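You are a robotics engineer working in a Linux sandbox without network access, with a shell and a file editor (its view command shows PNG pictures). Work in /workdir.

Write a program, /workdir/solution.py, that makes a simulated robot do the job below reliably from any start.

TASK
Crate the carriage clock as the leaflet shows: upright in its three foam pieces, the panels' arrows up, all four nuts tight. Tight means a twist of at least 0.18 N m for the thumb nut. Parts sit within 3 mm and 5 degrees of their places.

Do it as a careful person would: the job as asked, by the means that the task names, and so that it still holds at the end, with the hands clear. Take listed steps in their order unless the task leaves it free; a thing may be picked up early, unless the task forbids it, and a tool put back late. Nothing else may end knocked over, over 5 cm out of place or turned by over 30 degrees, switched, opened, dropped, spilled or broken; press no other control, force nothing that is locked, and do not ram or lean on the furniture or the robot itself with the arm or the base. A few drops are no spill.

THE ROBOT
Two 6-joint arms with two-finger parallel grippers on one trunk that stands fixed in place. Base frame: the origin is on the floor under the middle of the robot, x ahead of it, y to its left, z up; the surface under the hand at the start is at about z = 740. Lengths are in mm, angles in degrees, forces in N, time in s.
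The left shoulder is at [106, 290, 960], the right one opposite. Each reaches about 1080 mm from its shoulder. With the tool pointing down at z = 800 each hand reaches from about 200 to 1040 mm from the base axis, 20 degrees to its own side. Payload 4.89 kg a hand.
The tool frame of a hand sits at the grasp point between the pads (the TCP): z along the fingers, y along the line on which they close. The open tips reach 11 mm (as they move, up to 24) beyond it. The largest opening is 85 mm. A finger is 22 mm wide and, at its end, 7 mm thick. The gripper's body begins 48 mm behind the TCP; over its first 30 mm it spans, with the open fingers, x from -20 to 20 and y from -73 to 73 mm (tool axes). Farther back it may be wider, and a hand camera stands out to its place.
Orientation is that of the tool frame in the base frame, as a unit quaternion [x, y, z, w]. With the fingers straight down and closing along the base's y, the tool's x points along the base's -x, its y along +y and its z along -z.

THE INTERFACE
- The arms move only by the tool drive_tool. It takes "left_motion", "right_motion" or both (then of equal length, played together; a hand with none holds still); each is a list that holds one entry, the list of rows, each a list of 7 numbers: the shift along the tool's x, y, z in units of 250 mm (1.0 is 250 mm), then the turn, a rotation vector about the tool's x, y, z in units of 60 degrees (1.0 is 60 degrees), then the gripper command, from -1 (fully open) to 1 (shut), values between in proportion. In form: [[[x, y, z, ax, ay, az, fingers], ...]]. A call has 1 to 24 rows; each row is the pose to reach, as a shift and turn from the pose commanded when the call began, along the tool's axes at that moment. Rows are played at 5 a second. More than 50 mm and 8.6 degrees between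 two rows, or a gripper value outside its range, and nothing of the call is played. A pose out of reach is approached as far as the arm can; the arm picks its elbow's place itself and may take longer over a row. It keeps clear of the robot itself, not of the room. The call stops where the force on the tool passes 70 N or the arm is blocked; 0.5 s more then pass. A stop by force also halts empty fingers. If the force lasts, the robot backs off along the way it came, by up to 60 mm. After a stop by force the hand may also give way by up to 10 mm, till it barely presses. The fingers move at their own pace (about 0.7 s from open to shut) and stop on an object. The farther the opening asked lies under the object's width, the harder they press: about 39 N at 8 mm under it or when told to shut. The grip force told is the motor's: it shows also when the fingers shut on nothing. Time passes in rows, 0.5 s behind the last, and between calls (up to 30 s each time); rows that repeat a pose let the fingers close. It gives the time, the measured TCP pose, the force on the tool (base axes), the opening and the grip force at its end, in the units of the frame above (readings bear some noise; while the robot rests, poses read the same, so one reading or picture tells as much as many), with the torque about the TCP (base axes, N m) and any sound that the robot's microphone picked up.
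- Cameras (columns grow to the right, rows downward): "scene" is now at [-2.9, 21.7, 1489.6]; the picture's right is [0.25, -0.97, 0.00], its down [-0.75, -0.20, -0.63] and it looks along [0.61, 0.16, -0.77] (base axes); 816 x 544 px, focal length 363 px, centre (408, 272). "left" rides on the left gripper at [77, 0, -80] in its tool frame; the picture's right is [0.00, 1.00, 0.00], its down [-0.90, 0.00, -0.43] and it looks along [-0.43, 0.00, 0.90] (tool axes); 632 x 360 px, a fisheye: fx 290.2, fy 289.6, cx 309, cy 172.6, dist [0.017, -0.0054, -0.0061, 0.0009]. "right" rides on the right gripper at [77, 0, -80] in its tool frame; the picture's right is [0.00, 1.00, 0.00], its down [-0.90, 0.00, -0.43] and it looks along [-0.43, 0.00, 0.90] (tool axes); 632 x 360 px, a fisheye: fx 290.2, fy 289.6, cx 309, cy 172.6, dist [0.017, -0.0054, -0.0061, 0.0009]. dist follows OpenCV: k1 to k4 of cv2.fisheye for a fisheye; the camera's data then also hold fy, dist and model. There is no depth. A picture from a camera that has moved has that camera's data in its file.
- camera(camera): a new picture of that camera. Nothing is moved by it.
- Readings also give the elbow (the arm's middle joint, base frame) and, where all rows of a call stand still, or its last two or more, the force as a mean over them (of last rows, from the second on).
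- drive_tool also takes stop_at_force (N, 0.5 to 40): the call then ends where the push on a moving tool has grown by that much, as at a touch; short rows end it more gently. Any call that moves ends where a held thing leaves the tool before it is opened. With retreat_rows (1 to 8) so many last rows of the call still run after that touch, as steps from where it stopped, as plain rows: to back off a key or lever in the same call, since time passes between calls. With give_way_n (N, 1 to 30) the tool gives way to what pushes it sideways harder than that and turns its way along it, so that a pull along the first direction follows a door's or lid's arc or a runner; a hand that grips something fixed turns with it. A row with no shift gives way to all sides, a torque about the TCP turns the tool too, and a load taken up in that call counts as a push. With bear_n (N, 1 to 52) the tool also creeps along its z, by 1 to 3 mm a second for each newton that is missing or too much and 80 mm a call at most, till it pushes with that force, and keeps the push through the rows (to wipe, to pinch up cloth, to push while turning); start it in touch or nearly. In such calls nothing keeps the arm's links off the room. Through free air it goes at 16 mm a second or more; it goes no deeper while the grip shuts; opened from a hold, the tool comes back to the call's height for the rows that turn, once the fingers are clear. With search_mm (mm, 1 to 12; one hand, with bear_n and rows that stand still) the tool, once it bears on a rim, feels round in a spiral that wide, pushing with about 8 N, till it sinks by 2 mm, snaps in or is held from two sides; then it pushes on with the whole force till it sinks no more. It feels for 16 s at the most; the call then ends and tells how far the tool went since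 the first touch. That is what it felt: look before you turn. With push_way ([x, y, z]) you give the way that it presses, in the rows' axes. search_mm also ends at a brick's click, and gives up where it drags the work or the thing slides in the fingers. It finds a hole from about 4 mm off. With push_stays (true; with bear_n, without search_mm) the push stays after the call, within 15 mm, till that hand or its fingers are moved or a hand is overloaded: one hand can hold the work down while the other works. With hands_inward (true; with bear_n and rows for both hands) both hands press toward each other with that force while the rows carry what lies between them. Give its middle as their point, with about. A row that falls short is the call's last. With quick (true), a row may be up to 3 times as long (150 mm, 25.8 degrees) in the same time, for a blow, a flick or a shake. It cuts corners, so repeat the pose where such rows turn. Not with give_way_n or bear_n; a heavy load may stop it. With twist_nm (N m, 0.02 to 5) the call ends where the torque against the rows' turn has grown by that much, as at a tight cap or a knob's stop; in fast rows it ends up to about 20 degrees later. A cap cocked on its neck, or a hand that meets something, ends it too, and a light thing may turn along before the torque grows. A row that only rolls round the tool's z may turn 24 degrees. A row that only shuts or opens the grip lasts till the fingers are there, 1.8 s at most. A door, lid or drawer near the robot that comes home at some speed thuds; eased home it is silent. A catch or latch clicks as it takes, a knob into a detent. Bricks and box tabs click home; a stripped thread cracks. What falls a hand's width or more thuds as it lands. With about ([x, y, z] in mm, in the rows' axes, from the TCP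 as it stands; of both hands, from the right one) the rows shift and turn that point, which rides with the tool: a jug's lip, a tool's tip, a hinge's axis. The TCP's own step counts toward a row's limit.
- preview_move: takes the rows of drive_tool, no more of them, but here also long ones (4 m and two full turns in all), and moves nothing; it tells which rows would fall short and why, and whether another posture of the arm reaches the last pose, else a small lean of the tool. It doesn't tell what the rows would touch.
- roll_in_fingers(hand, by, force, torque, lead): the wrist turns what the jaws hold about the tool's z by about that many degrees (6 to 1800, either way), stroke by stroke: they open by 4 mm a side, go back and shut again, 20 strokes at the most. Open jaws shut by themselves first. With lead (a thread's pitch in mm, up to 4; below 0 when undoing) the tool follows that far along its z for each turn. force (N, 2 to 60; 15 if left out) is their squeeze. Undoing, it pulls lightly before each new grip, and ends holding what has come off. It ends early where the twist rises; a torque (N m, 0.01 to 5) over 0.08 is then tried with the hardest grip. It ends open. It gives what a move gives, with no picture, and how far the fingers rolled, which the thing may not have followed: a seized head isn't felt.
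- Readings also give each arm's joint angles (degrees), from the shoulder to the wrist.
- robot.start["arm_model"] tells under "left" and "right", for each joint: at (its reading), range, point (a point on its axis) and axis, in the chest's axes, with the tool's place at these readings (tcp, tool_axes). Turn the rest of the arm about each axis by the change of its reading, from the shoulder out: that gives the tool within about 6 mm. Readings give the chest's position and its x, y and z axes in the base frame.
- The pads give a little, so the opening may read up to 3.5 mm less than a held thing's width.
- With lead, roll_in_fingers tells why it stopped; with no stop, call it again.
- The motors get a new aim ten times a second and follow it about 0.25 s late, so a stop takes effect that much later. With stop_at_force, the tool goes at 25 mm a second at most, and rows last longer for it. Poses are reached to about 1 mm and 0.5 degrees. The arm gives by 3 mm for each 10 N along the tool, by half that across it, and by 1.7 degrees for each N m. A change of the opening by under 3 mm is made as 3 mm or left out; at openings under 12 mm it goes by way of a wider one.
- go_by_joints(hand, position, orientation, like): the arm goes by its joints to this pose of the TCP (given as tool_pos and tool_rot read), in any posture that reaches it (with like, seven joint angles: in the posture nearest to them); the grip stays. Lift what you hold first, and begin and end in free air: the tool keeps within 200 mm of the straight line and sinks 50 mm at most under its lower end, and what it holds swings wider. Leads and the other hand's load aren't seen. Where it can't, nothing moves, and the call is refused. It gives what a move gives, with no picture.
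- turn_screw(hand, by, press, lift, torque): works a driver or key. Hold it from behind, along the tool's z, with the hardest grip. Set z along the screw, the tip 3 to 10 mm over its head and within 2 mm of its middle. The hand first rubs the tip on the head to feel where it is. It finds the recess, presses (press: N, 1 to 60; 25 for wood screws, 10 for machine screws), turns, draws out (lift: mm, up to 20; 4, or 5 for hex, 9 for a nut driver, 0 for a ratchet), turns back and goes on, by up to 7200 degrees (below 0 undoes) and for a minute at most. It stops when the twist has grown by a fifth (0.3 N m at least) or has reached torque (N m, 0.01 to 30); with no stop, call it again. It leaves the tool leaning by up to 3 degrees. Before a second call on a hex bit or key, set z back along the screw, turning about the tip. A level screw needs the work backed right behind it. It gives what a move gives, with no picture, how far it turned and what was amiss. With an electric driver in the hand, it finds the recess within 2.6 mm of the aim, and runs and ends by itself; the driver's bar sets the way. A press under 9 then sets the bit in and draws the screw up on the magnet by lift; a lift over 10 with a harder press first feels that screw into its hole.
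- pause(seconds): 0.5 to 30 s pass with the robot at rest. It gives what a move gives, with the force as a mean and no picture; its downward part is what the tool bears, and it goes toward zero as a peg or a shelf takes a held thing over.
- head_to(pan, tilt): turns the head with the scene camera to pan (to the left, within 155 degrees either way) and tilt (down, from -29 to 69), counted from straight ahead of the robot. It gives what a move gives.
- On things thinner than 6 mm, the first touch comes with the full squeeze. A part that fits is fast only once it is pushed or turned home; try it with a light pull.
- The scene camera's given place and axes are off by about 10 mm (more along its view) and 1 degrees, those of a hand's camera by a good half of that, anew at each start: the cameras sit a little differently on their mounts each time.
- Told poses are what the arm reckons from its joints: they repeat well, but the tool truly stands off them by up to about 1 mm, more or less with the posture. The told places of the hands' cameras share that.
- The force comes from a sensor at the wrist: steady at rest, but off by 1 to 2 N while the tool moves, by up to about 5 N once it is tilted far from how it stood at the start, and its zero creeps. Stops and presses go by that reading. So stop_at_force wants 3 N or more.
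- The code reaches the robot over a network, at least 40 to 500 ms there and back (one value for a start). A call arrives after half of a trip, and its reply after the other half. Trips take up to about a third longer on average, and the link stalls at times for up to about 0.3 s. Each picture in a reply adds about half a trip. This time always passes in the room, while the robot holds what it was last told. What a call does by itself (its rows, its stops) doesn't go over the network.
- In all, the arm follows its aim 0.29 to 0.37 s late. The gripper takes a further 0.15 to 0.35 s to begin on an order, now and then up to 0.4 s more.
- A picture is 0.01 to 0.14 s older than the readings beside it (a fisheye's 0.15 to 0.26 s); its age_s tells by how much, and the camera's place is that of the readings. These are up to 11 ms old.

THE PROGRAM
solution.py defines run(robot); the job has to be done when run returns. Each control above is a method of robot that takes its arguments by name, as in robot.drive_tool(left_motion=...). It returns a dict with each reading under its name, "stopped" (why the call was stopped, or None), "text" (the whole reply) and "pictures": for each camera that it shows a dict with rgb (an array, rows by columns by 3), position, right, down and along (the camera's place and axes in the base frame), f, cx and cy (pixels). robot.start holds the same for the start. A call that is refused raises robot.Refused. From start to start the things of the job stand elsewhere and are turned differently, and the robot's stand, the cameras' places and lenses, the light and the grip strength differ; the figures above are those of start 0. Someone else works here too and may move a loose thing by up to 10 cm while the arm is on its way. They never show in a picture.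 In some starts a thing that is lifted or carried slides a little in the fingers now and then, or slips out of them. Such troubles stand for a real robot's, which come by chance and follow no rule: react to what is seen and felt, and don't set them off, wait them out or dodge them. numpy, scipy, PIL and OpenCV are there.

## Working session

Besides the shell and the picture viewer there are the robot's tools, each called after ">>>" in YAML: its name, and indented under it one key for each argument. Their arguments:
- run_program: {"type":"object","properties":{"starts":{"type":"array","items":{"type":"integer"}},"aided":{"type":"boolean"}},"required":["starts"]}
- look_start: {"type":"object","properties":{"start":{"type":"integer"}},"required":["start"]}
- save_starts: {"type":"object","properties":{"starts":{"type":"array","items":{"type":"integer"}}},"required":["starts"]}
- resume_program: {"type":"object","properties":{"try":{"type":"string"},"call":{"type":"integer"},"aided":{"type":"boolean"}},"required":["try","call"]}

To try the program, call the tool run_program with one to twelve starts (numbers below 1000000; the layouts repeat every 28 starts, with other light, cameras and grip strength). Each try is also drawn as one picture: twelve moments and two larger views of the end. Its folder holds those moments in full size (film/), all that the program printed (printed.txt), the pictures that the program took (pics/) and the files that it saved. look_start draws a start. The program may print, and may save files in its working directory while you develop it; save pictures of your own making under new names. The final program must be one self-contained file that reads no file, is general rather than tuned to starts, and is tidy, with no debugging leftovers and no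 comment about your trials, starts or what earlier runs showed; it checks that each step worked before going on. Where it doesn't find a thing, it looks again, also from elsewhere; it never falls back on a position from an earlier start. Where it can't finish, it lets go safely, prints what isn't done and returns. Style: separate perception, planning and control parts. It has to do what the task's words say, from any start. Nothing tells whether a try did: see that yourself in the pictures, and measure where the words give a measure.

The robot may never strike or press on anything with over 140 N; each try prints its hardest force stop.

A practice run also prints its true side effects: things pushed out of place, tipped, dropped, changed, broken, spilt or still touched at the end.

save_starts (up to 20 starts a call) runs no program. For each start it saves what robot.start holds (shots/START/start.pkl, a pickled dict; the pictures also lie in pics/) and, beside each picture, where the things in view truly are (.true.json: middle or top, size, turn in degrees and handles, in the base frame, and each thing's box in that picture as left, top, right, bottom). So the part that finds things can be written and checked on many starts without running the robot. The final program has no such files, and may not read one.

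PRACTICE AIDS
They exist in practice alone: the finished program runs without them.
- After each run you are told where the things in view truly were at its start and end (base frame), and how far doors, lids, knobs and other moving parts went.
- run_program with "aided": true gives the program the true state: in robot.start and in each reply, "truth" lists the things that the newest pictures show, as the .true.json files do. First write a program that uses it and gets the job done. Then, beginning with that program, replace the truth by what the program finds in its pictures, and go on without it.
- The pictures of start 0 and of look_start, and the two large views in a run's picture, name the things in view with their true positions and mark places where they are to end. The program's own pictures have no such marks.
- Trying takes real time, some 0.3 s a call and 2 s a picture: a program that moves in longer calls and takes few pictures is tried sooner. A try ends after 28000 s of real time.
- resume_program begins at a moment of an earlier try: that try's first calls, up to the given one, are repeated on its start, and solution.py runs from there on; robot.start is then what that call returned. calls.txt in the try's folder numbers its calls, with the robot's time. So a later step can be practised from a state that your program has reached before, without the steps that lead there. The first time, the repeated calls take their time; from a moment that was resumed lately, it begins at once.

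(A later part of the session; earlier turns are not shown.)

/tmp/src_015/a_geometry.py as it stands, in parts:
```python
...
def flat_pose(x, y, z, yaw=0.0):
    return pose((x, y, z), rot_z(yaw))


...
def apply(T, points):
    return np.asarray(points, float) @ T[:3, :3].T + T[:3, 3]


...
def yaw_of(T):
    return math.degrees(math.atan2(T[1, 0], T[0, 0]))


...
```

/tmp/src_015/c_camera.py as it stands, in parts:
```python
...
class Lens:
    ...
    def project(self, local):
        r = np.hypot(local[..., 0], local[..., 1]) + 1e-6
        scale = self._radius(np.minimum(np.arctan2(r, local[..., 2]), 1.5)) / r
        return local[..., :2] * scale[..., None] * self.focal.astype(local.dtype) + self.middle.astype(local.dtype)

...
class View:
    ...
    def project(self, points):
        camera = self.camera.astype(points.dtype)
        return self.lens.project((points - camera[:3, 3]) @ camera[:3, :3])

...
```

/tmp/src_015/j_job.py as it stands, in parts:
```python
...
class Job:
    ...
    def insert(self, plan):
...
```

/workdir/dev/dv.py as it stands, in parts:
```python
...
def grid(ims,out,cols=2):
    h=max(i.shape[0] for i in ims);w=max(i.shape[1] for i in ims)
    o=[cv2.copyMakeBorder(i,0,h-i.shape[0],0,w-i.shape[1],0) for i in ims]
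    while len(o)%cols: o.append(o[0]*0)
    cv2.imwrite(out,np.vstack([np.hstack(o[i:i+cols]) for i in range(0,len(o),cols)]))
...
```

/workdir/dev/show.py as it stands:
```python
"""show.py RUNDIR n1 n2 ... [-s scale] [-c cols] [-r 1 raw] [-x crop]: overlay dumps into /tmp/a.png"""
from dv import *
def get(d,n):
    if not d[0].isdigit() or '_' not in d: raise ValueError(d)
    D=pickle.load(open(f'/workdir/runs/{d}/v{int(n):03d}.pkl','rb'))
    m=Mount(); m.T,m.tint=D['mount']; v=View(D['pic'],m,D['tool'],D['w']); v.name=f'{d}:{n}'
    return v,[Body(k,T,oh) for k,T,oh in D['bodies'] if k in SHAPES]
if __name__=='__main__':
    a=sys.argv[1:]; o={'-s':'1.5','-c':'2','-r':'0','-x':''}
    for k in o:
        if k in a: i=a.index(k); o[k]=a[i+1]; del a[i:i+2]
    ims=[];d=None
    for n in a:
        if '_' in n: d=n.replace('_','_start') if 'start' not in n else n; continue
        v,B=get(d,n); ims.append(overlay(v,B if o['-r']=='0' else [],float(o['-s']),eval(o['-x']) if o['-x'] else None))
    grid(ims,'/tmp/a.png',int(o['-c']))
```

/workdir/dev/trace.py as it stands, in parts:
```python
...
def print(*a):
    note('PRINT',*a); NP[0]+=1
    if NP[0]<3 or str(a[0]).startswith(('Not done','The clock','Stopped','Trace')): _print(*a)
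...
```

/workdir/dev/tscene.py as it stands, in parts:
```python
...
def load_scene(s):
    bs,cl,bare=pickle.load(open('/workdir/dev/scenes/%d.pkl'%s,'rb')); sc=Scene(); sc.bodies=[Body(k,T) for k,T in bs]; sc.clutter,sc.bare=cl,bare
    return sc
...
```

View /tmp/a.png

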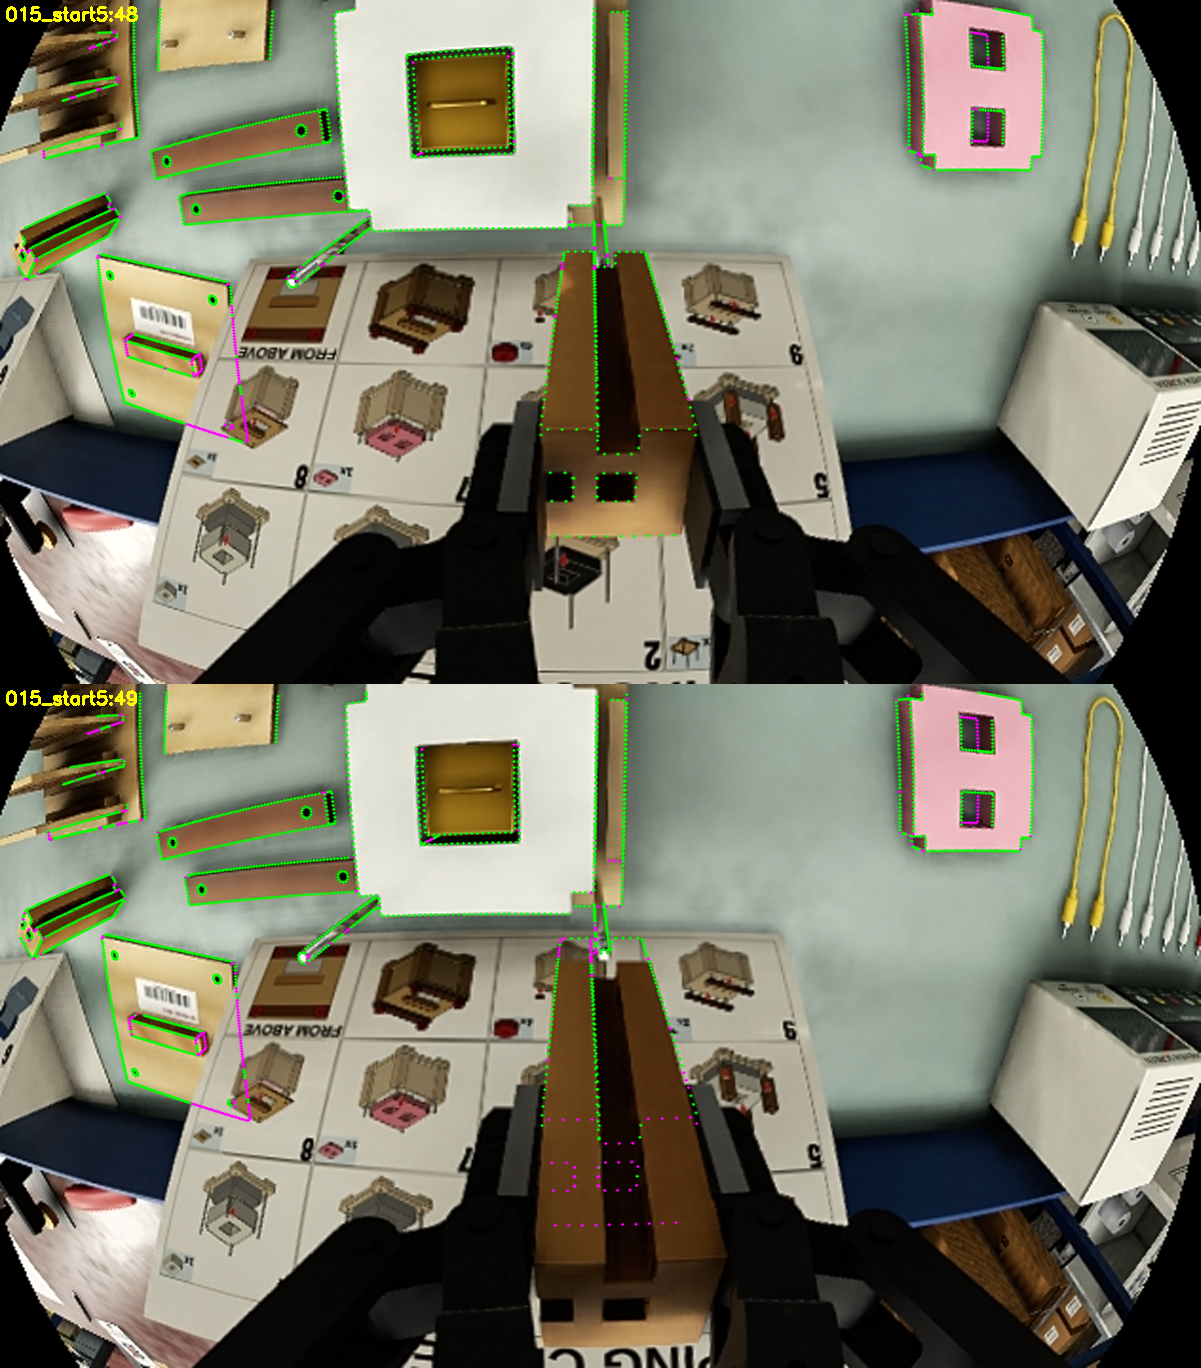

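```bash
cd /workdir; dev/py dev/show.py 015_0 85 87 89 015_17 83 85 87 015_1 93 94 97 015_9 84 015_3 94 015_13 92 -s 2.6 -c 12 -r 1 -x "(288,0,330,360)"; cp /tmp/a.png /tmp/b.png; dev/py dev/show.py 015_0 85 87 89 015_17 83 85 87 015_1 93 94 97 015_9 84 015_3 94 015_13 92 -s 2.6 -c 12 -x "(288,0,330,360)"; sed -n 150,382p src/c_camera.py
```

```text
    """Which of the lines from the starts to the eye pass through any of the boxes."""
    way = (eye - starts).astype(np.float32)
    length = np.linalg.norm(way, axis=1, keepdims=True)
    slope = length / np.where(np.abs(way) < 1e-4, 1e-4, way)
    starts, boxes = starts.astype(np.float32), boxes.astype(np.float32)
    near, far = np.float32(skip), length
    for k in range(3):
        a = (boxes[:, 0, k] - starts[:, k, None]) * slope[:, k, None]
        b = (boxes[:, 1, k] - starts[:, k, None]) * slope[:, k, None]
        near, far = np.maximum(near, np.minimum(a, b)), np.minimum(far, np.maximum(a, b))
    return (near < far).any(1)


def hidden(points, view, bodies, fingers=True):
    """Which points the view cannot see for the bodies or its own fingers."""
    eye = view.camera[:3, 3]
    blocked = np.zeros(len(points), bool)
    if not len(points):
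        return blocked
    middle = points.mean(0)
    way, reach = middle - eye, np.linalg.norm(points - middle, axis=1).max()
    screens = [(view.tool, view.finger_boxes)] if fingers else []
    for body in bodies:
        T = body.pose_in(view)
        offset = apply(T, body.shape.centre) - eye
        along = np.clip(offset @ way / (way @ way), 0, 1)
        if np.linalg.norm(offset - along * way) < body.shape.radius + reach * along + 5:
            screens.append((T, body.shape.screens))
    for T, boxes in screens:
        back = inv(T)
        blocked |= rays_blocked(apply(back, points), apply(back, eye), boxes)
    return blocked


def visible_edges(body, view, others, spacing=2.5):
    """Edge points of a body that a view shows well: indices, places, pixels and pixel normals."""
    shape, T, eye = body.shape, body.pose_in(view), view.camera[:3, 3]
    sight = apply(inv(T), eye) - shape.points
    distance = np.linalg.norm(sight, axis=1)
    sight /= distance[:, None]
    scale = view.lens.focal[0] / distance
    facing = np.einsum("nij,nj->ni", shape.normals, sight)
    thin = (facing.min(1) > 0) & ((facing * shape.face_widths).min(1) * scale < 3.0)
    across = np.cross(shape.tangents, sight)
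    usable = ((facing.max(1) > 0.03) | (shape.bulge != 0)) & ~thin & (np.linalg.norm(across, axis=1) > 0.25)
    index = np.flatnonzero(usable)
    index = index[::max(1, int(spacing / (3.0 * scale.mean())))]
    local = shape.points[index] + shape.bulge[index, None] * unit(across[index])
    points = apply(T, local)
    pixels = view.project(points)
    keep = view.lens.covers(pixels)
    probes = apply(T, local + 0.4 * shape.normals[index].sum(1))[keep]
    screens = [body] + [other for other in others if other is not body]
    keep[keep] = ~hidden(probes, view, screens, fingers=body.kind != "fingers")
    index, points, pixels = index[keep], points[keep], pixels[keep]
    along = unit(view.project(points + 0.5 * shape.tangents[index] @ T[:3, :3].T) - pixels)
    return index, points, pixels, along[:, ::-1] * (-1, 1)


def find_steps(view, pixels, normals, reach):
    """The three best colour steps across each edge point: offsets (pixels) and strengths."""
    offsets = np.arange(-reach - 2, reach + 2.1, 0.5)
    lines = pixels[:, None] + offsets[:, None] * normals[:, None]
    along = (normals[:, ::-1] * (-1, 1))[:, None]
    strips = [sample(view.rgb, lines + t * along).astype(np.float32) for t in (-1.3, 0.0, 1.3)]
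    profile = (strips[0] + strips[1] + strips[2]) / 3
    slope = np.linalg.norm(ndimage.gaussian_filter1d(profile, 1.3, axis=1, order=1), axis=2) * 2
    sideways = np.linalg.norm(ndimage.gaussian_filter1d(strips[2] - strips[0], 1.3, axis=1), axis=2) / 2.6
    before, middle, after = slope[:, 2:-4], slope[:, 3:-3], slope[:, 4:-2]
    strength = (middle - 1.2 * sideways[:, 3:-3]) / np.sqrt((profile[:, 3:-3].mean(2) + 25) / 150)
    strength = np.where((middle > before) & (middle >= after), np.maximum(strength, 0), 0)
    fine = offsets[3:-3] + 0.25 * (after - before) / np.maximum(2 * middle - before - after, 1e-3)
    best = np.argsort(-strength * np.exp(-0.5 * (offsets[3:-3] / (reach + 1)) ** 2), axis=1)[:, :3]
    return np.take_along_axis(fine, best, 1), np.take_along_axis(strength, best, 1)


def step_weight(strength):
    return strength ** 2 / (strength ** 2 + 6.0 ** 2)


@dataclass
class EdgeMatch:
    """Colour steps found near the edges of one body in one view."""
    body: Body
    view: View
    index: np.ndarray
    points: np.ndarray
    gradient: np.ndarray     # pixels across the edge for each mm that its point moves
    offsets: np.ndarray
    strengths: np.ndarray

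    def agreement(self, tolerance=1.0):
        return (step_weight(self.strengths) * np.exp(-0.5 * (self.offsets / tolerance) ** 2)).max(1)


def match_edges(body, view, others, reach):
    index, points, pixels, normals = visible_edges(body, view, others)
    if len(index) < 3:
        return None
    moved = view.project(points[:, None] + 0.1 * np.eye(3))
    gradient = np.einsum("nkj,nj->nk", moved - pixels[:, None], normals) / 0.1
    return EdgeMatch(body, view, index, points, gradient, *find_steps(view, pixels, normals, reach))


def twist_pose(twist):
    return pose(twist[:3], spin(twist[3:]))


def twist_between(A, B):
    D = inv(A) @ B
    return np.concatenate([D[:3, 3], rotvec_of(D)])


def twist_rows(T, points, gradient):
    """How pixel offsets change with a small shift (mm) and turn (degrees) of the frame T."""
    local = gradient @ T[:3, :3]
    return np.hstack([local, np.radians(np.cross(apply(inv(T), points), local))])


# How far a pose is expected to lie from its first guess: x, y, z (mm), then turns (degrees).
RESTING = (30, 30, 0.5, 0.05, 0.05, 20)
FREE = (20, 20, 20, 20, 20, 20)
MOUNT_SPREAD = (5, 5, 5, 1, 1, 1)
ARM_SPREAD = (0.25, 0.25, 0.25, 0.03, 0.03, 0.03)


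def fit(free, views, others=(), fixed=(), reaches=(8, 5, 3, 2), arm_spread=None):
    """Move bodies and mounts until the bodies' edges lie on colour steps in the views.

    free maps each body or mount to its expected spread (or covariance). Fixed bodies are matched but stay;
    the others only hide things. With arm_spread each view's pose may give a little, too.
    Sets each body's support: the share of its visible edges that the pictures confirm.
    """
    free = dict(free)
    bodies = [b for b in free if isinstance(b, Body)] + list(fixed)
    screens = bodies + [b for b in others if b not in bodies]
    if arm_spread is not None:
        free.update({view: arm_spread for view in views})
    name = {item: "tool" if isinstance(item, View) else "T" for item in free}
    guess = {item: getattr(item, name[item]).copy() for item in free}
    column = {item: 6 * k for k, item in enumerate(free)}
    stiffness = block_diag(*[np.linalg.inv(np.diag(np.square(s, dtype=float)) if np.ndim(s) == 1 else s)
                             for s in free.values()])

    def matches_at(reach):
        pairs = [(b, v) for v in views for b in bodies if b.only_in in (None, v)]
        return [m for m in (match_edges(b, v, screens, reach) for b, v in pairs) if m]

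    for reach in reaches:
        terms = []
        for m in matches_at(reach):
            frames = [(m.body, m.body.pose_in(m.view), 1), (m.view.mount, m.view.camera, -1)]
            if not m.body.on_hand:
                frames.append((m.view, m.view.tool, -1))
            if m.body.sits_on:
                frames.append((m.body.sits_on, m.body.sits_on.T, 1))
            frames = [f for f in frames if f[0] in free]
            if frames:
                terms.append((m, np.concatenate([column[item] + np.arange(6) for item, _, _ in frames]),
                              np.hstack([sign * twist_rows(T, m.points, m.gradient) for _, T, sign in frames])))
        away = np.concatenate([twist_between(guess[item], getattr(item, name[item])) for item in free])
        step = np.zeros(len(away))
        for scale in np.geomspace(0.7 * reach, max(0.6, 0.2 * reach), 4):
            H, b = stiffness.copy(), -stiffness @ away
            for m, columns, J in terms:
                misfit = (m.offsets - (J @ step[columns])[:, None]) / scale
                weights = step_weight(m.strengths) * np.exp(-0.5 * misfit ** 2)
                pick = np.arange(len(J)), weights.argmax(1)
                weighted = J.T * weights[pick]
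                H[np.ix_(columns, columns)] += weighted @ J
                b[columns] += weighted @ m.offsets[pick]
            step = np.linalg.solve(H, b)
        for item, k in column.items():
            setattr(item, name[item], getattr(item, name[item]) @ twist_pose(step[k:k + 6]))

    matches = matches_at(2)
    for body in bodies:
        votes = np.concatenate([m.agreement() for m in matches if m.body is body] + [np.zeros(5)])
        body.support = float(votes.mean())
    return matches


def edge_votes(shape, candidates, view, count=48, mask=None):
    """For a stack of poses: summed edge nearness of the edge points that face a view, and their number."""
    pick = shape.samples[:count]
    local = (inv(view.camera) @ candidates).astype(np.float32)
    turn = local[:, :3, :3].transpose(0, 2, 1)
    points = shape.points[pick].astype(np.float32) @ turn + local[:, None, :3, 3]
    facing = np.zeros(points.shape[:2], bool)
    for side in range(2):
        facing |= np.einsum("npk,npk->np", shape.normals[pick, side].astype(np.float32) @ turn, points) < 0
    pixels = view.lens.project(points)
    along = view.lens.project(points + shape.tangents[pick].astype(np.float32) @ turn) - pixels
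    seen = facing & (view.clear if mask is None else mask)[view.cells(pixels)]
    return (view.edge_nearness(pixels, along) * seen).sum(1), seen.sum(1)


def colour_share(points, views, colour):
    """For each set of points in a stack: how often the views show them in a colour, of the times they can."""
    hits, seen = 0, 1e-3
    for view in views:
        cells = view.cells(view.project(points.astype(np.float32)))
        hits = hits + (view.mask(colour)[cells] & view.clear[cells]).sum(-1)
        seen = seen + view.clear[cells].sum(-1)
    return hits / seen


def calibrate_tint(views):
    """The commonest light tint under the cameras is the bench mat's."""
    tints = []
    for view in views:
        spots = grid_points(np.arange(480, 680, 8.0), view.camera[1, 3] + np.arange(-250, 250, 8.0), [TABLE_Z])
        cells = view.cells(view.project(spots))
        tints.append(view.tints[cells][view.clear[cells]])
    tints = np.vstack(tints)
    levels = np.arange(-0.3, 0.2, 0.01)
    counts = ndimage.gaussian_filter(np.histogram2d(*tints[tints[:, 2] > 4.4, :2].T, levels)[0], 2)
    views[0].mount.tint[:2] = levels[list(np.unravel_index(counts.argmax(), counts.shape))] + 0.005


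def calibrate_on_fingers(views):
    """Set the mount of one hand's camera so that the finger pads fall on their pictures."""
    mount = views[0].mount
    pads = [Body("fingers", pose(), True, pad_shape(view.opening), only_in=view) for view in views]
    shifts = grid_points(np.arange(-12, 12.1, 1.5), np.arange(-12, 12.1, 1.5), np.arange(-18, 18.1, 2))
    shifts = shifts @ mount.T[:3, :3].T
    votes = sum(edge_votes(pad.shape, view.tool @ poses(-shifts, np.eye(3)), view, 80, np.ones_like(view.clear))[0]
                for pad, view in zip(pads, views))
    mount.T = shifted(mount.T, shifts[votes.argmax()])
    fit({mount: MOUNT_SPREAD}, views, fixed=pads, reaches=(6, 4, 3, 2))
    for view in views:
        del view.clear
    return pads
```

View /tmp/b.png

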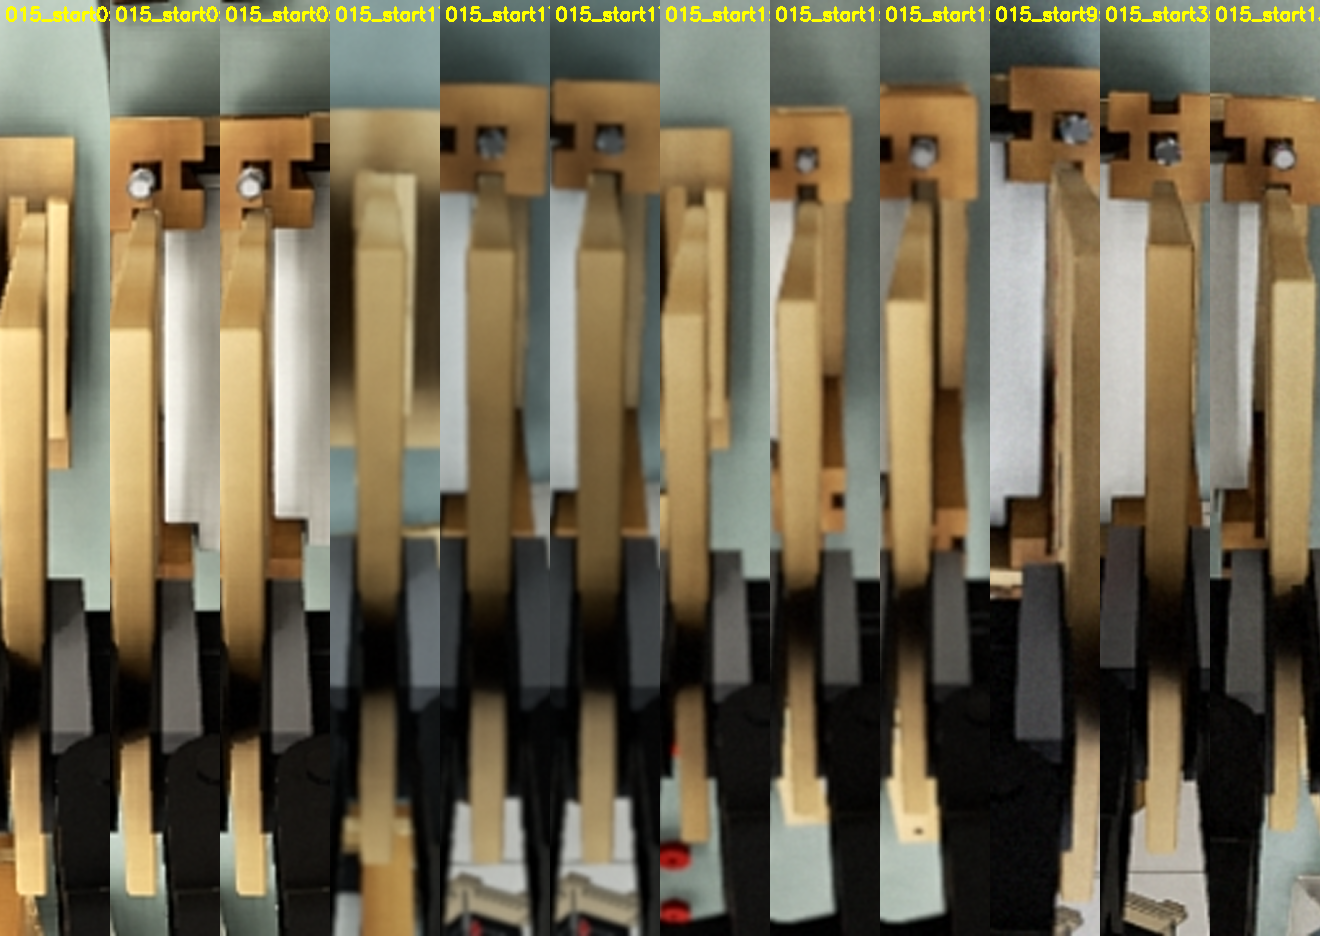

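```bash
cd /workdir; g(){ echo "--- $1 $2"; W=170 dev/lg 015 $1 | grep -m${5:-1} -B$3 -A$4 "$2" | sed -e 's/ e\[.*//'; }; g 17 "PRINT nut" 12 0 3; g 12 "PRINT collar" 8 0; g 24 "PRINT collar" 9 0;  g 14 "PRINT cradle" 7 0 2
```

```text
--- 17 PRINT nut
  track nut [0.8] [ 0.42  0.8  -0.02 -0.   -0.    0.16]
   #420 drive r saf=4.0 2 t 1178.8 [548.4 -68.5 811.7] F[0.6 0.2 0.3] w 34.8 0.0  
  view 151 r
  track nut [0.82] [ 0.11  0.22 -0.43 -0.    0.    0.06]
   #422 drive r saf=4.0 8 t 1181.9 [548.8 -68.5 769.1] F[0.2 -0.3 -0.8] w 34.8 0.1  
  short [0.18 0.32 0.1 ]
   #423 drive r  2 t 1183.5 [548.9 -68.6 769.4] F[0.4 0.3 -0.5] w 26.8 42.1  
   #424 drive r saf=3.9000000000000004 5 t 1189.0 [549.1 -69.2 893.0] F[0.0 0.0 -0.5] w 0.0 33.7 r5 (right hand): the held thing left the tool {'heard': 'thud'} 
  view 152 r
  load nut [0.0 -0.07 -0.1 -0.1 -0.1] [ 0. -0.  0.  0.  0.  0.]
   #426 drive r  2 t 1191.3 [549.2 -69.2 893.0] F[0.0 -0.1 -0.2] w 44.4 0.0  
SETBACK fetch the nut left the fingers
PRINT nut: the nut left the fingers
--
  track nut [0.79] [-0.46 -0.36  0.76  0.   -0.    0.03]
   #468 drive l saf=4.0 2 t 1484.0 [540.2 -36.4 812.0] F[0.1 0.0 0.6] w 44.4 0.0  
  view 167 l
  track nut [0.79] [ 0.32 -0.17 -0.18  0.    0.    0.17]
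   #470 drive l saf=4.0 8 t 1487.0 [543.7 -25.5 771.5] F[0.3 0.0 0.8] w 44.4 0.1  
  short [ 0.16  0.25 -0.16]
   #471 drive l  2 t 1488.8 [543.7 -25.7 771.5] F[0.7 -0.3 1.0] w 26.8 42.0  
   #472 drive l saf=3.9000000000000004 7 t 1492.8 [543.8 -25.3 856.1] F[-0.1 -0.3 -0.1] w 0.0 34.0 r4 (left hand): the held thing left the tool  
  view 168 l
  load nut [0.0 -0.07 -0.08 -0.08 -0.07] [ 0.01 -0.    0.    0.    0.   -0.  ]
   #474 drive l  2 t 1494.9 [543.8 -25.3 856.3] F[0.4 -0.4 -0.2] w 43.6 0.0  
SETBACK fetch the nut left the fingers
PRINT nut: the nut left the fingers
--
  track nut [0.84] [ 0.03  0.15 -0.36  0.    0.    0.49]
   #510 drive l saf=4.0 8 t 1598.6 [620.3 249.7 768.9] F[0.0 -0.5 0.9] w 43.6 0.0  
  short [-0.16 -0.33  0.4 ]
   #511 drive l  2 t 1600.4 [620.3 249.7 769.0] F[0.2 -0.3 1.1] w 26.8 41.3  
   #512 drive l saf=3.9000000000000004 5 t 1606.1 [620.3 249.7 894.4] F[0.0 -0.3 -0.1] w 26.8 41.6  
  view 181 l
  load nut [0.71 0.67] [-0.34 -0.02 -0.    0.    0.   -0.  ]
   #514 drive l  11 t 1607.8 [620.4 249.6 956.4] F[-0.7 -0.8 0.3] w 0.0 32.0 r5 (left hand): the held thing left the tool {'heard': 'thud'} 
  view 182 l
  load nut [0.0 -0.07 -0.1 -0.1 -0.1] [ 0.01 -0.    0.    0.    0.    0.  ]
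   #516 drive l  2 t 1609.9 [620.3 249.6 956.5] F[-0.3 -0.9 0.4] w 44.4 0.0  
SETBACK insert the nut left the fingers
PRINT nut: the nut left the fingers
--- 12 PRINT collar
   #81 drive l saf=4.0 9 t 176.8 [775.5 463.5 809.6] F[-0.4 0.5 0.6] w 24.1 0.1  
  short [-0.07 -0.38  0.01]
   #82 drive l  2 t 178.4 [775.5 463.5 810.1] F[0.3 0.6 1.7] w 41.5 0.1  
   #83 drive l saf=3.9000000000000004 5 t 184.3 [775.2 463.3 934.4] F[0.2 -0.5 -0.6] w 40.8 0.1  
  view 40 l
  load collar [0.07 0.18 0.16 0.14 0.15] [ 3.64  1.27  2.19 -0.25 -0.07  0.16]
   #85 drive l  2 t 186.9 [775.3 463.3 934.2] F[-0.1 -0.4 -0.5] w 24.1 0.1  
SETBACK fetch the collar left the fingers
PRINT collar: the collar left the fingers
--- 24 PRINT collar
  track collar [0.8] [-0.02  0.05  0.2   0.    0.   -0.04]
   #80 drive l saf=4.0 7 t 155.1 [711.1 340.5 809.9] F[-0.6 -0.4 0.6] w 23.6 0.0  
  short [-0.06  0.25 -0.48]
   #81 drive l  2 t 156.6 [711.2 340.3 810.4] F[-0.2 -0.9 1.0] w 41.9 0.1  
   #82 drive l saf=3.9000000000000004 5 t 157.3 [710.9 340.4 810.6] F[-1.0 -0.7 1.0] w 41.6 0.1 r1 (left hand): TOUCH  
   #83 drive l saf=8 1 t 158.2 [711.0 340.5 810.6] F[-1.3 -0.4 0.4] w 41.2 0.1  
   #84 drive l  2 t 160.7 [711.3 339.8 810.7] F[-0.6 -1.2 2.4] w 23.6 0.0  
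   #85 drive l  8 t 163.8 [711.0 340.4 879.5] F[-0.6 -0.5 -0.7] w 23.6 0.1  
SETBACK fetch the collar is caught
PRINT collar: the collar is caught
--- 14 PRINT cradle
  short [0.02 0.06 0.45]
   #104 drive l  2 t 244.4 [640.3 300.0 778.3] F[-0.4 -0.3 0.6] w 42.5 0.1  
   #105 drive l saf=3.9000000000000004 5 t 250.5 [640.1 300.3 905.0] F[-0.2 -0.2 -0.2] w 41.1 0.0  
  view 57 l
  load cradle [0.06 0.01 0.04 0.03 0.03] [-1.23  0.67  1.41 -0.46  4.01 -0.17]
   #107 drive l  2 t 253.4 [640.2 300.3 905.0] F[-0.1 -0.2 -0.1] w 15.3 0.0  
SETBACK fetch the cradle left the fingers
PRINT cradle: the cradle left the fingers
--
   #123 drive l saf=4.0 2 t 292.5 [640.5 297.3 820.4] F[0.0 -0.5 0.7] w 15.0 0.1  
  view 65 l
  track cradle [0.45 0.42 0.42] [ 0.    0.    0.01 -0.    0.   -0.  ]
   #125 drive l saf=4.0 8 t 295.9 [640.4 296.1 797.6] F[0.0 -0.5 0.7] w 15.0 0.1 r4 (left hand): TOUCH  
  short [  0.01  -0.67 -19.07]
   #126 drive l  8 t 298.5 [640.1 296.7 867.7] F[0.2 -0.2 -0.3] w 15.3 0.1  
SETBACK fetch the fingers did not get to the cradle
PRINT cradle: the fingers did not get to the cradle
```

```bash
cd /workdir; for s in 0 1 3 5 6 9 12 13 14 17 22 24; do echo -n "$s grip $(grep -m1 -E 'w (29|30)\.[0-9] [1-9]' runs/015_start$s/log.txt | sed -e 's/.* w [0-9.]* \([0-9.]*\).*/\1/'): "; awk '/^== plan/{fresh=1;n=0} /height/{fresh=0} /^  load/&&fresh{n++; s=$0; sub(/.*\] \[/,"",s); sub(/\]/,"",s); split(s,a," "); if((a[3]>2.5||a[3]<-2.5||a[5]>2.5||a[5]<-2.5||a[1]>2.5||a[1]<-2.5)&&$2!="panel") printf "%s#%d(%.0f %.0f %.0f°) ",$2,n,a[1],a[3],a[5]}' runs/015_start$s/log.txt; echo; done; grep -h "PRINT\|left the fingers" runs/012_start12/log.txt runs/012_start14/log.txt | head; dev/py dev/show.py 015_17 181 015_6 $(grep -A1 "#407 " runs/015_start6/log.txt | grep view | awk '{print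 $2}') 015_12 40 015_14 57 -s 2.2 -c 2 -r 1 -x "(170,100,450,330)"
```

```text
0 grip 38.4: 
1 grip 33.5: 
3 grip 36.6: 
5 grip 28.6: collar#1(-1 3 -0°) post#1(-2 5 0°) 
6 grip 22.2: clock#3(-2 6 -2°) pad#1(-0 -5 -0°) bar#1(0 3 -0°) 
9 grip 36.8: 
12 grip 43.8: collar#1(4 2 -0°) pad#1(-0 -4 -1°) 
13 grip 28.7: pad#1(0 -5 -1°) top#2(0 6 0°) top#1(0 24 -0°) 
14 grip 33.8: cradle#1(-1 1 4°) post#2(-0 5 1°) 
17 grip 41.8: post#2(0 4 0°) post#2(-1 4 1°) pad#1(1 -5 1°) top#2(0 5 -0°) 
22 grip 26.9: pad#1(-0 -5 0°) pad#1(-0 -5 -0°) 
24 grip 21.5: pad#1(0 -5 -0°) 
SETBACK insert the cradle left the fingers
```

View /tmp/a.png

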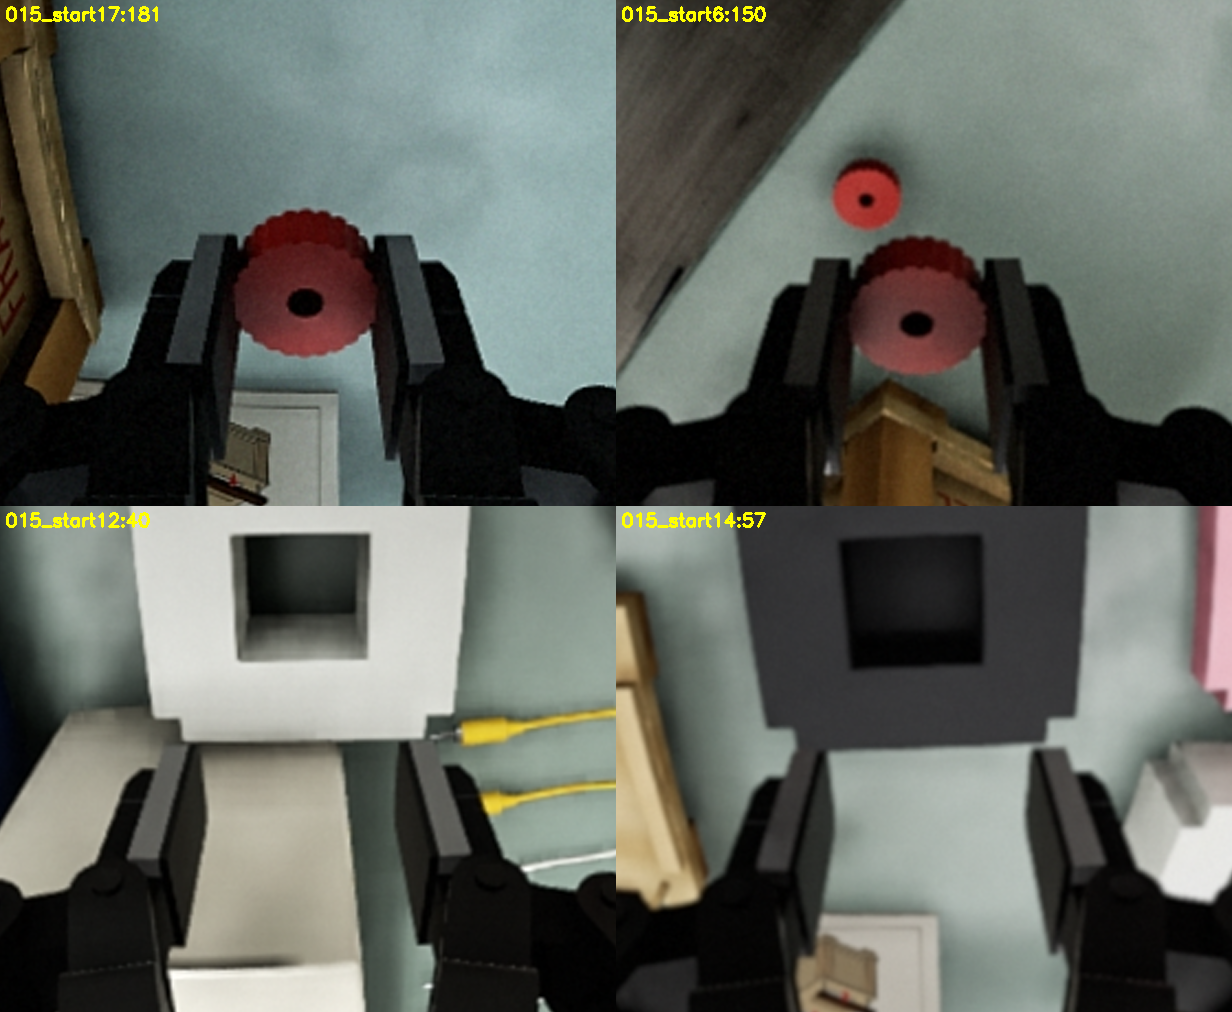

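```bash
cd /workdir; W=150 dev/lg 015 22 "===== 11" | sed -e 's/ e\[.*//' | sed -n 6,44p;  dev/py dev/show.py 015_22 $(sed -n '/===== 11/,$p' runs/015_start22/log.txt | grep -m2 -B5 "  height" | grep view | awk '{print $2}') -s 1.9 -c 1
```

```text
   #247 drive l  18 t 597.0 [489.0 60.0 969.0] F[-1.6 -0.4 0.7] w 48.4 0.1  
  view 99 l
  crate [0.78] 1039 [ 0.47 -0.13 -0.22  0.03 -0.01  0.12]
   #249 drive l  18 t 602.0 [440.2 457.9 884.4] F[-1.6 -0.8 0.5] w 58.3 0.2  
   #250 drive l saf=5 1 t 603.9 [439.5 458.1 858.7] F[-1.2 -1.0 0.1] w 58.3 0.0  
  view 100 l
  track pad [0.5 0.47 0.46] [-0.88 -2.17 -0.16  0.04  0.02 -0.14]
   #252 drive l saf=4.0 2 t 607.4 [441.5 458.5 806.2] F[-1.6 -1.1 0.4] w 58.3 0.0  
  view 101 l
  track pad [0.53 0.49 0.49] [0.14 1.13 0.2  0.   0.01 0.19]
   #254 drive l saf=4.0 8 t 611.1 [441.2 458.8 764.2] F[-1.5 -0.5 0.6] w 58.3 0.0  
  short [-0.64  0.03 -0.27]
   #255 drive l  2 t 612.8 [441.2 458.8 764.2] F[-1.4 -0.7 0.8] w 78.3 0.1  
   #256 drive l saf=3.9000000000000004 5 t 618.7 [441.8 459.7 889.5] F[-1.1 0.4 0.0] w 78.3 0.0  
  view 102 l
  load pad [0.53 0.55 0.5 0.52 0.52] [-0.27 -1.93 -5.13 -2.08  0.09 -0.44]
   #258 drive l  18 t 623.8 [528.9 60.5 953.0] F[-1.0 -0.8 0.4] w 78.3 0.1  
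  view 103 l
  load pad [0.59 0.56 0.53 0.24 0.16] [-0.2  -0.12  0.48 -0.46  1.01 -0.02]
  crate [0.66] 686 [-0.07  0.27  0.03  0.1  -0.   -0.26]
  off 2.53 [  0.84   0.93 -46.59]
   #260 drive l saf=5 3 t 627.8 [529.8 62.0 907.2] F[-0.9 -0.3 0.0] w 78.3 0.1  
  view 104 l
  load pad [0.59 0.56 0.53 0.3 0.16] [ 0.16 -0.12 -0.35 -0.   -0.46  0.05]
  crate [0.75] 695 [-0.63  0.34  0.79  0.11 -0.01  0.14]
  off 0.93 [ 0.44  0.16 -0.39]
   #262 drive l saf=4 15 t 631.5 [530.5 61.9 887.8] F[-0.9 -0.4 0.3] w 78.3 0.0 r11 (left hand): TOUCH  
  height 13.99
   #263 drive l saf=12 2 t 635.0 [530.1 61.9 953.4] F[-0.8 -0.4 -0.1] w 78.3 0.1  
   #264 drive l  2 t 636.2 [530.7 62.1 954.3] F[-0.7 -0.3 -0.1] w 78.3 0.0  
  view 105 l
  load pad [0.42 0.45 0.34 0.44 0.46] [  0.93   0.76   0.54  -0.9  -12.64  -0.26]
  crate [0.64] 794 [ 0.19 -0.24  0.25  0.09  0.01 -0.16]
  off 13.61 [  0.34  -0.95 -47.65]
   #266 drive l saf=5 5 t 640.4 [531.2 61.4 906.6] F[-1.8 -0.5 1.5] w 78.3 0.1  
  view 106 l
  load pad [0.55 0.52 0.49 0.49 0.3] [-0.4  -0.12  0.35  0.13  0.66 -0.08]
  crate [0.73] 412 [-0.34 -0.06  0.72 -0.02  0.01  0.04]
  off 0.98 [-0.29  0.25  0.93]
```

View /tmp/a.png

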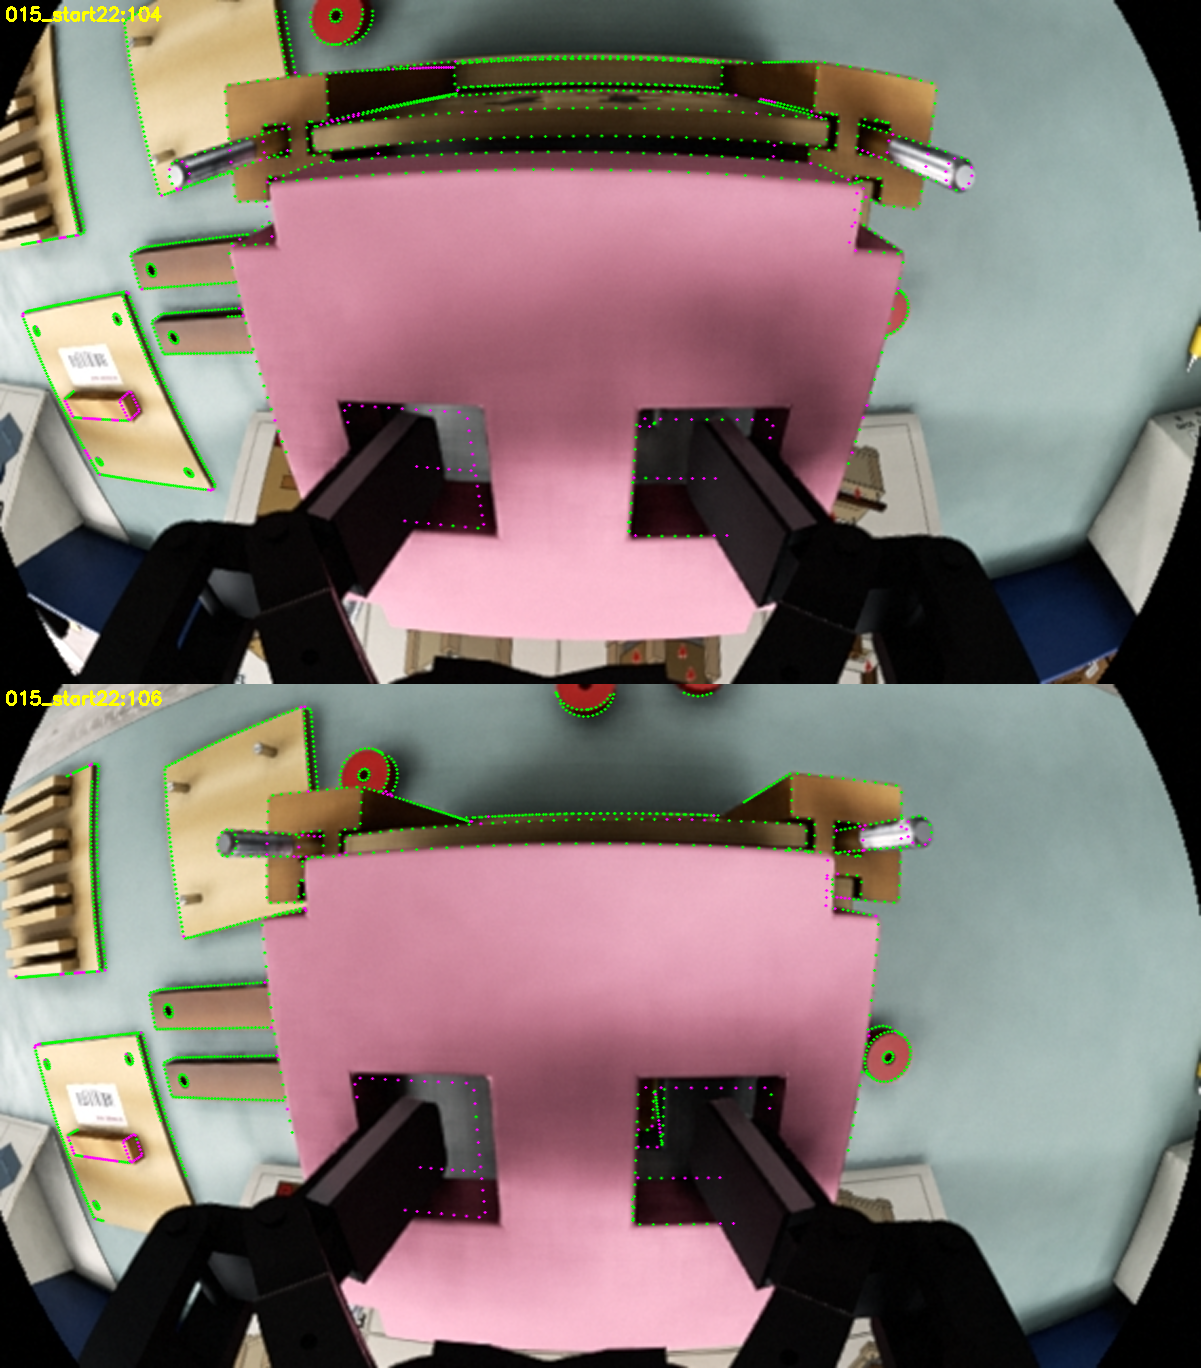

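```bash
cd /workdir; cat > /tmp/pad.py <<'E'
import sys; sys.path.insert(0,'/workdir/dev')
from show import *
import re
ims=[]
for s in (22,24,6,12):
    L=open(f'/workdir/runs/015_start{s}/log.txt').read(); L=L[L.index('===== 11'):]
    n=int(re.findall(r'view (\d+) \w\n  track pad',L)[0])
    v,B=get(f'015_start{s}',n); pad=[b for b in B if b.kind=='pad'][0]
    g=np.arange(-72,72,0.25); X,Y=np.meshgrid(g,g)
    T=flat_pose(*pad.T[:2,3],740,yaw_of(pad.T))
    P=apply(T,np.stack([X,Y,X*0+20],-1).reshape(-1,3)); px=v.project(P).reshape(len(g),len(g),2).astype(np.float32)
    im=cv2.remap(np.ascontiguousarray(v.rgb).astype(np.uint8),px[...,0],px[...,1],cv2.INTER_CUBIC); ims.append(im)
    f=im.astype(float)
    def edges(strip):
        p=strip.mean(0); sl=np.linalg.norm(ndimage.gaussian_filter1d(p,2,axis=0,order=1),axis=1)
        k=[i for i in range(1,len(sl)-1) if sl[i]>sl[i-1] and sl[i]>=sl[i+1] and sl[i]>3]
        return [round(float(g[i]),1) for i in k]
    sel=lambda a,b:(g>a)&(g<b)
    print(s,n,'x at y=0',edges(f[sel(-4,4)]),'\n   x at y=35',edges(f[sel(30,40)]),'x at y=57',edges(f[sel(55,59)]),'x at y=-57',edges(f[sel(-59,-55)]))
    ft=f.transpose(1,0,2)
    print('   y at x=30',edges(ft[sel(26,34)]),'x=-30',edges(ft[sel(-34,-26)]),'x=57',edges(ft[sel(55,59)]),'x=-57',edges(ft[sel(-59,-55)]))
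grid(ims[:2],'/tmp/a.png',2)
E
dev/py /tmp/pad.py
```

```text
22 100 x at y=0 [-62.8, -45.2, -35.2, -33.8, -15.0, 15.2, 41.8, 45.2, 63.0] 
   x at y=35 [-63.0, 63.0] x at y=57 [-56.5, -53.8, -51.5, 51.8] x at y=-57 [-66.0, -52.8, 50.0, 57.2, 60.2, 71.0]
   y at x=30 [-61.2, -16.5, -13.0, -8.0, 19.8, 64.5] x=-30 [-61.5, -16.8, -8.5, -2.2, 19.8, 64.5, 69.8] x=57 [-47.5, -45.0, -41.5, 53.0, 55.5] x=-57 [-41.5, 52.8, 54.8]
24 107 x at y=0 [-65.2, -62.8, -45.2, -40.5, -14.8, 15.0, 33.0, 35.8, 41.2, 45.2, 63.0] 
   x at y=35 [-63.0, 63.0] x at y=57 [-59.0, -56.0, -52.0, 51.8, 55.2, 57.0] x at y=-57 [-67.5, -64.8, -58.8, -51.8, 49.8, 57.2, 67.5]
   y at x=30 [-62.8, -18.2, -9.0, 18.0, 62.8, 64.5, 68.0] x=-30 [-63.0, -18.5, -9.2, 18.0, 62.8, 64.5, 66.8, 70.5] x=57 [-56.0, -49.8, 51.2, 53.5, 57.5] x=-57 [-51.8, 51.2, 53.2, 57.5]
6 116 x at y=0 [-62.8, -45.0, -40.8, -14.5, 14.8, 41.2, 45.2, 63.0] 
   x at y=35 [-62.8, 62.8] x at y=57 [-56.0, -51.5, 52.0, 56.2, 59.8] x at y=-57 [-63.5, -54.2, -51.5, 52.0, 58.0, 60.8, 70.8]
   y at x=30 [-62.2, -17.5, -6.5, -3.8, 18.8, 63.2, 69.5] x=-30 [-62.5, -18.0, -3.5, -1.8, 18.5, 63.2, 68.2] x=57 [-46.5, 52.0, 54.0] x=-57 [-47.2, 51.2, 54.0]
12 109 x at y=0 [-63.0, -45.5, -41.5, -36.8, -14.8, 14.8, 41.0, 45.0, 63.0] 
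   x at y=35 [-63.0, 62.8] x at y=57 [-70.8, -60.0, -57.0, -48.5, 52.0, 60.8, 64.0] x at y=-57 [-57.2, -51.8, 51.5]
   y at x=30 [-64.5, -19.5, 8.0, 16.8, 61.5] x=-30 [-64.8, -20.0, 1.5, 16.8, 61.0] x=57 [-55.0, -52.8, 41.0] x=-57 [-60.5, -55.5, -53.2, 40.5, 47.8]
```

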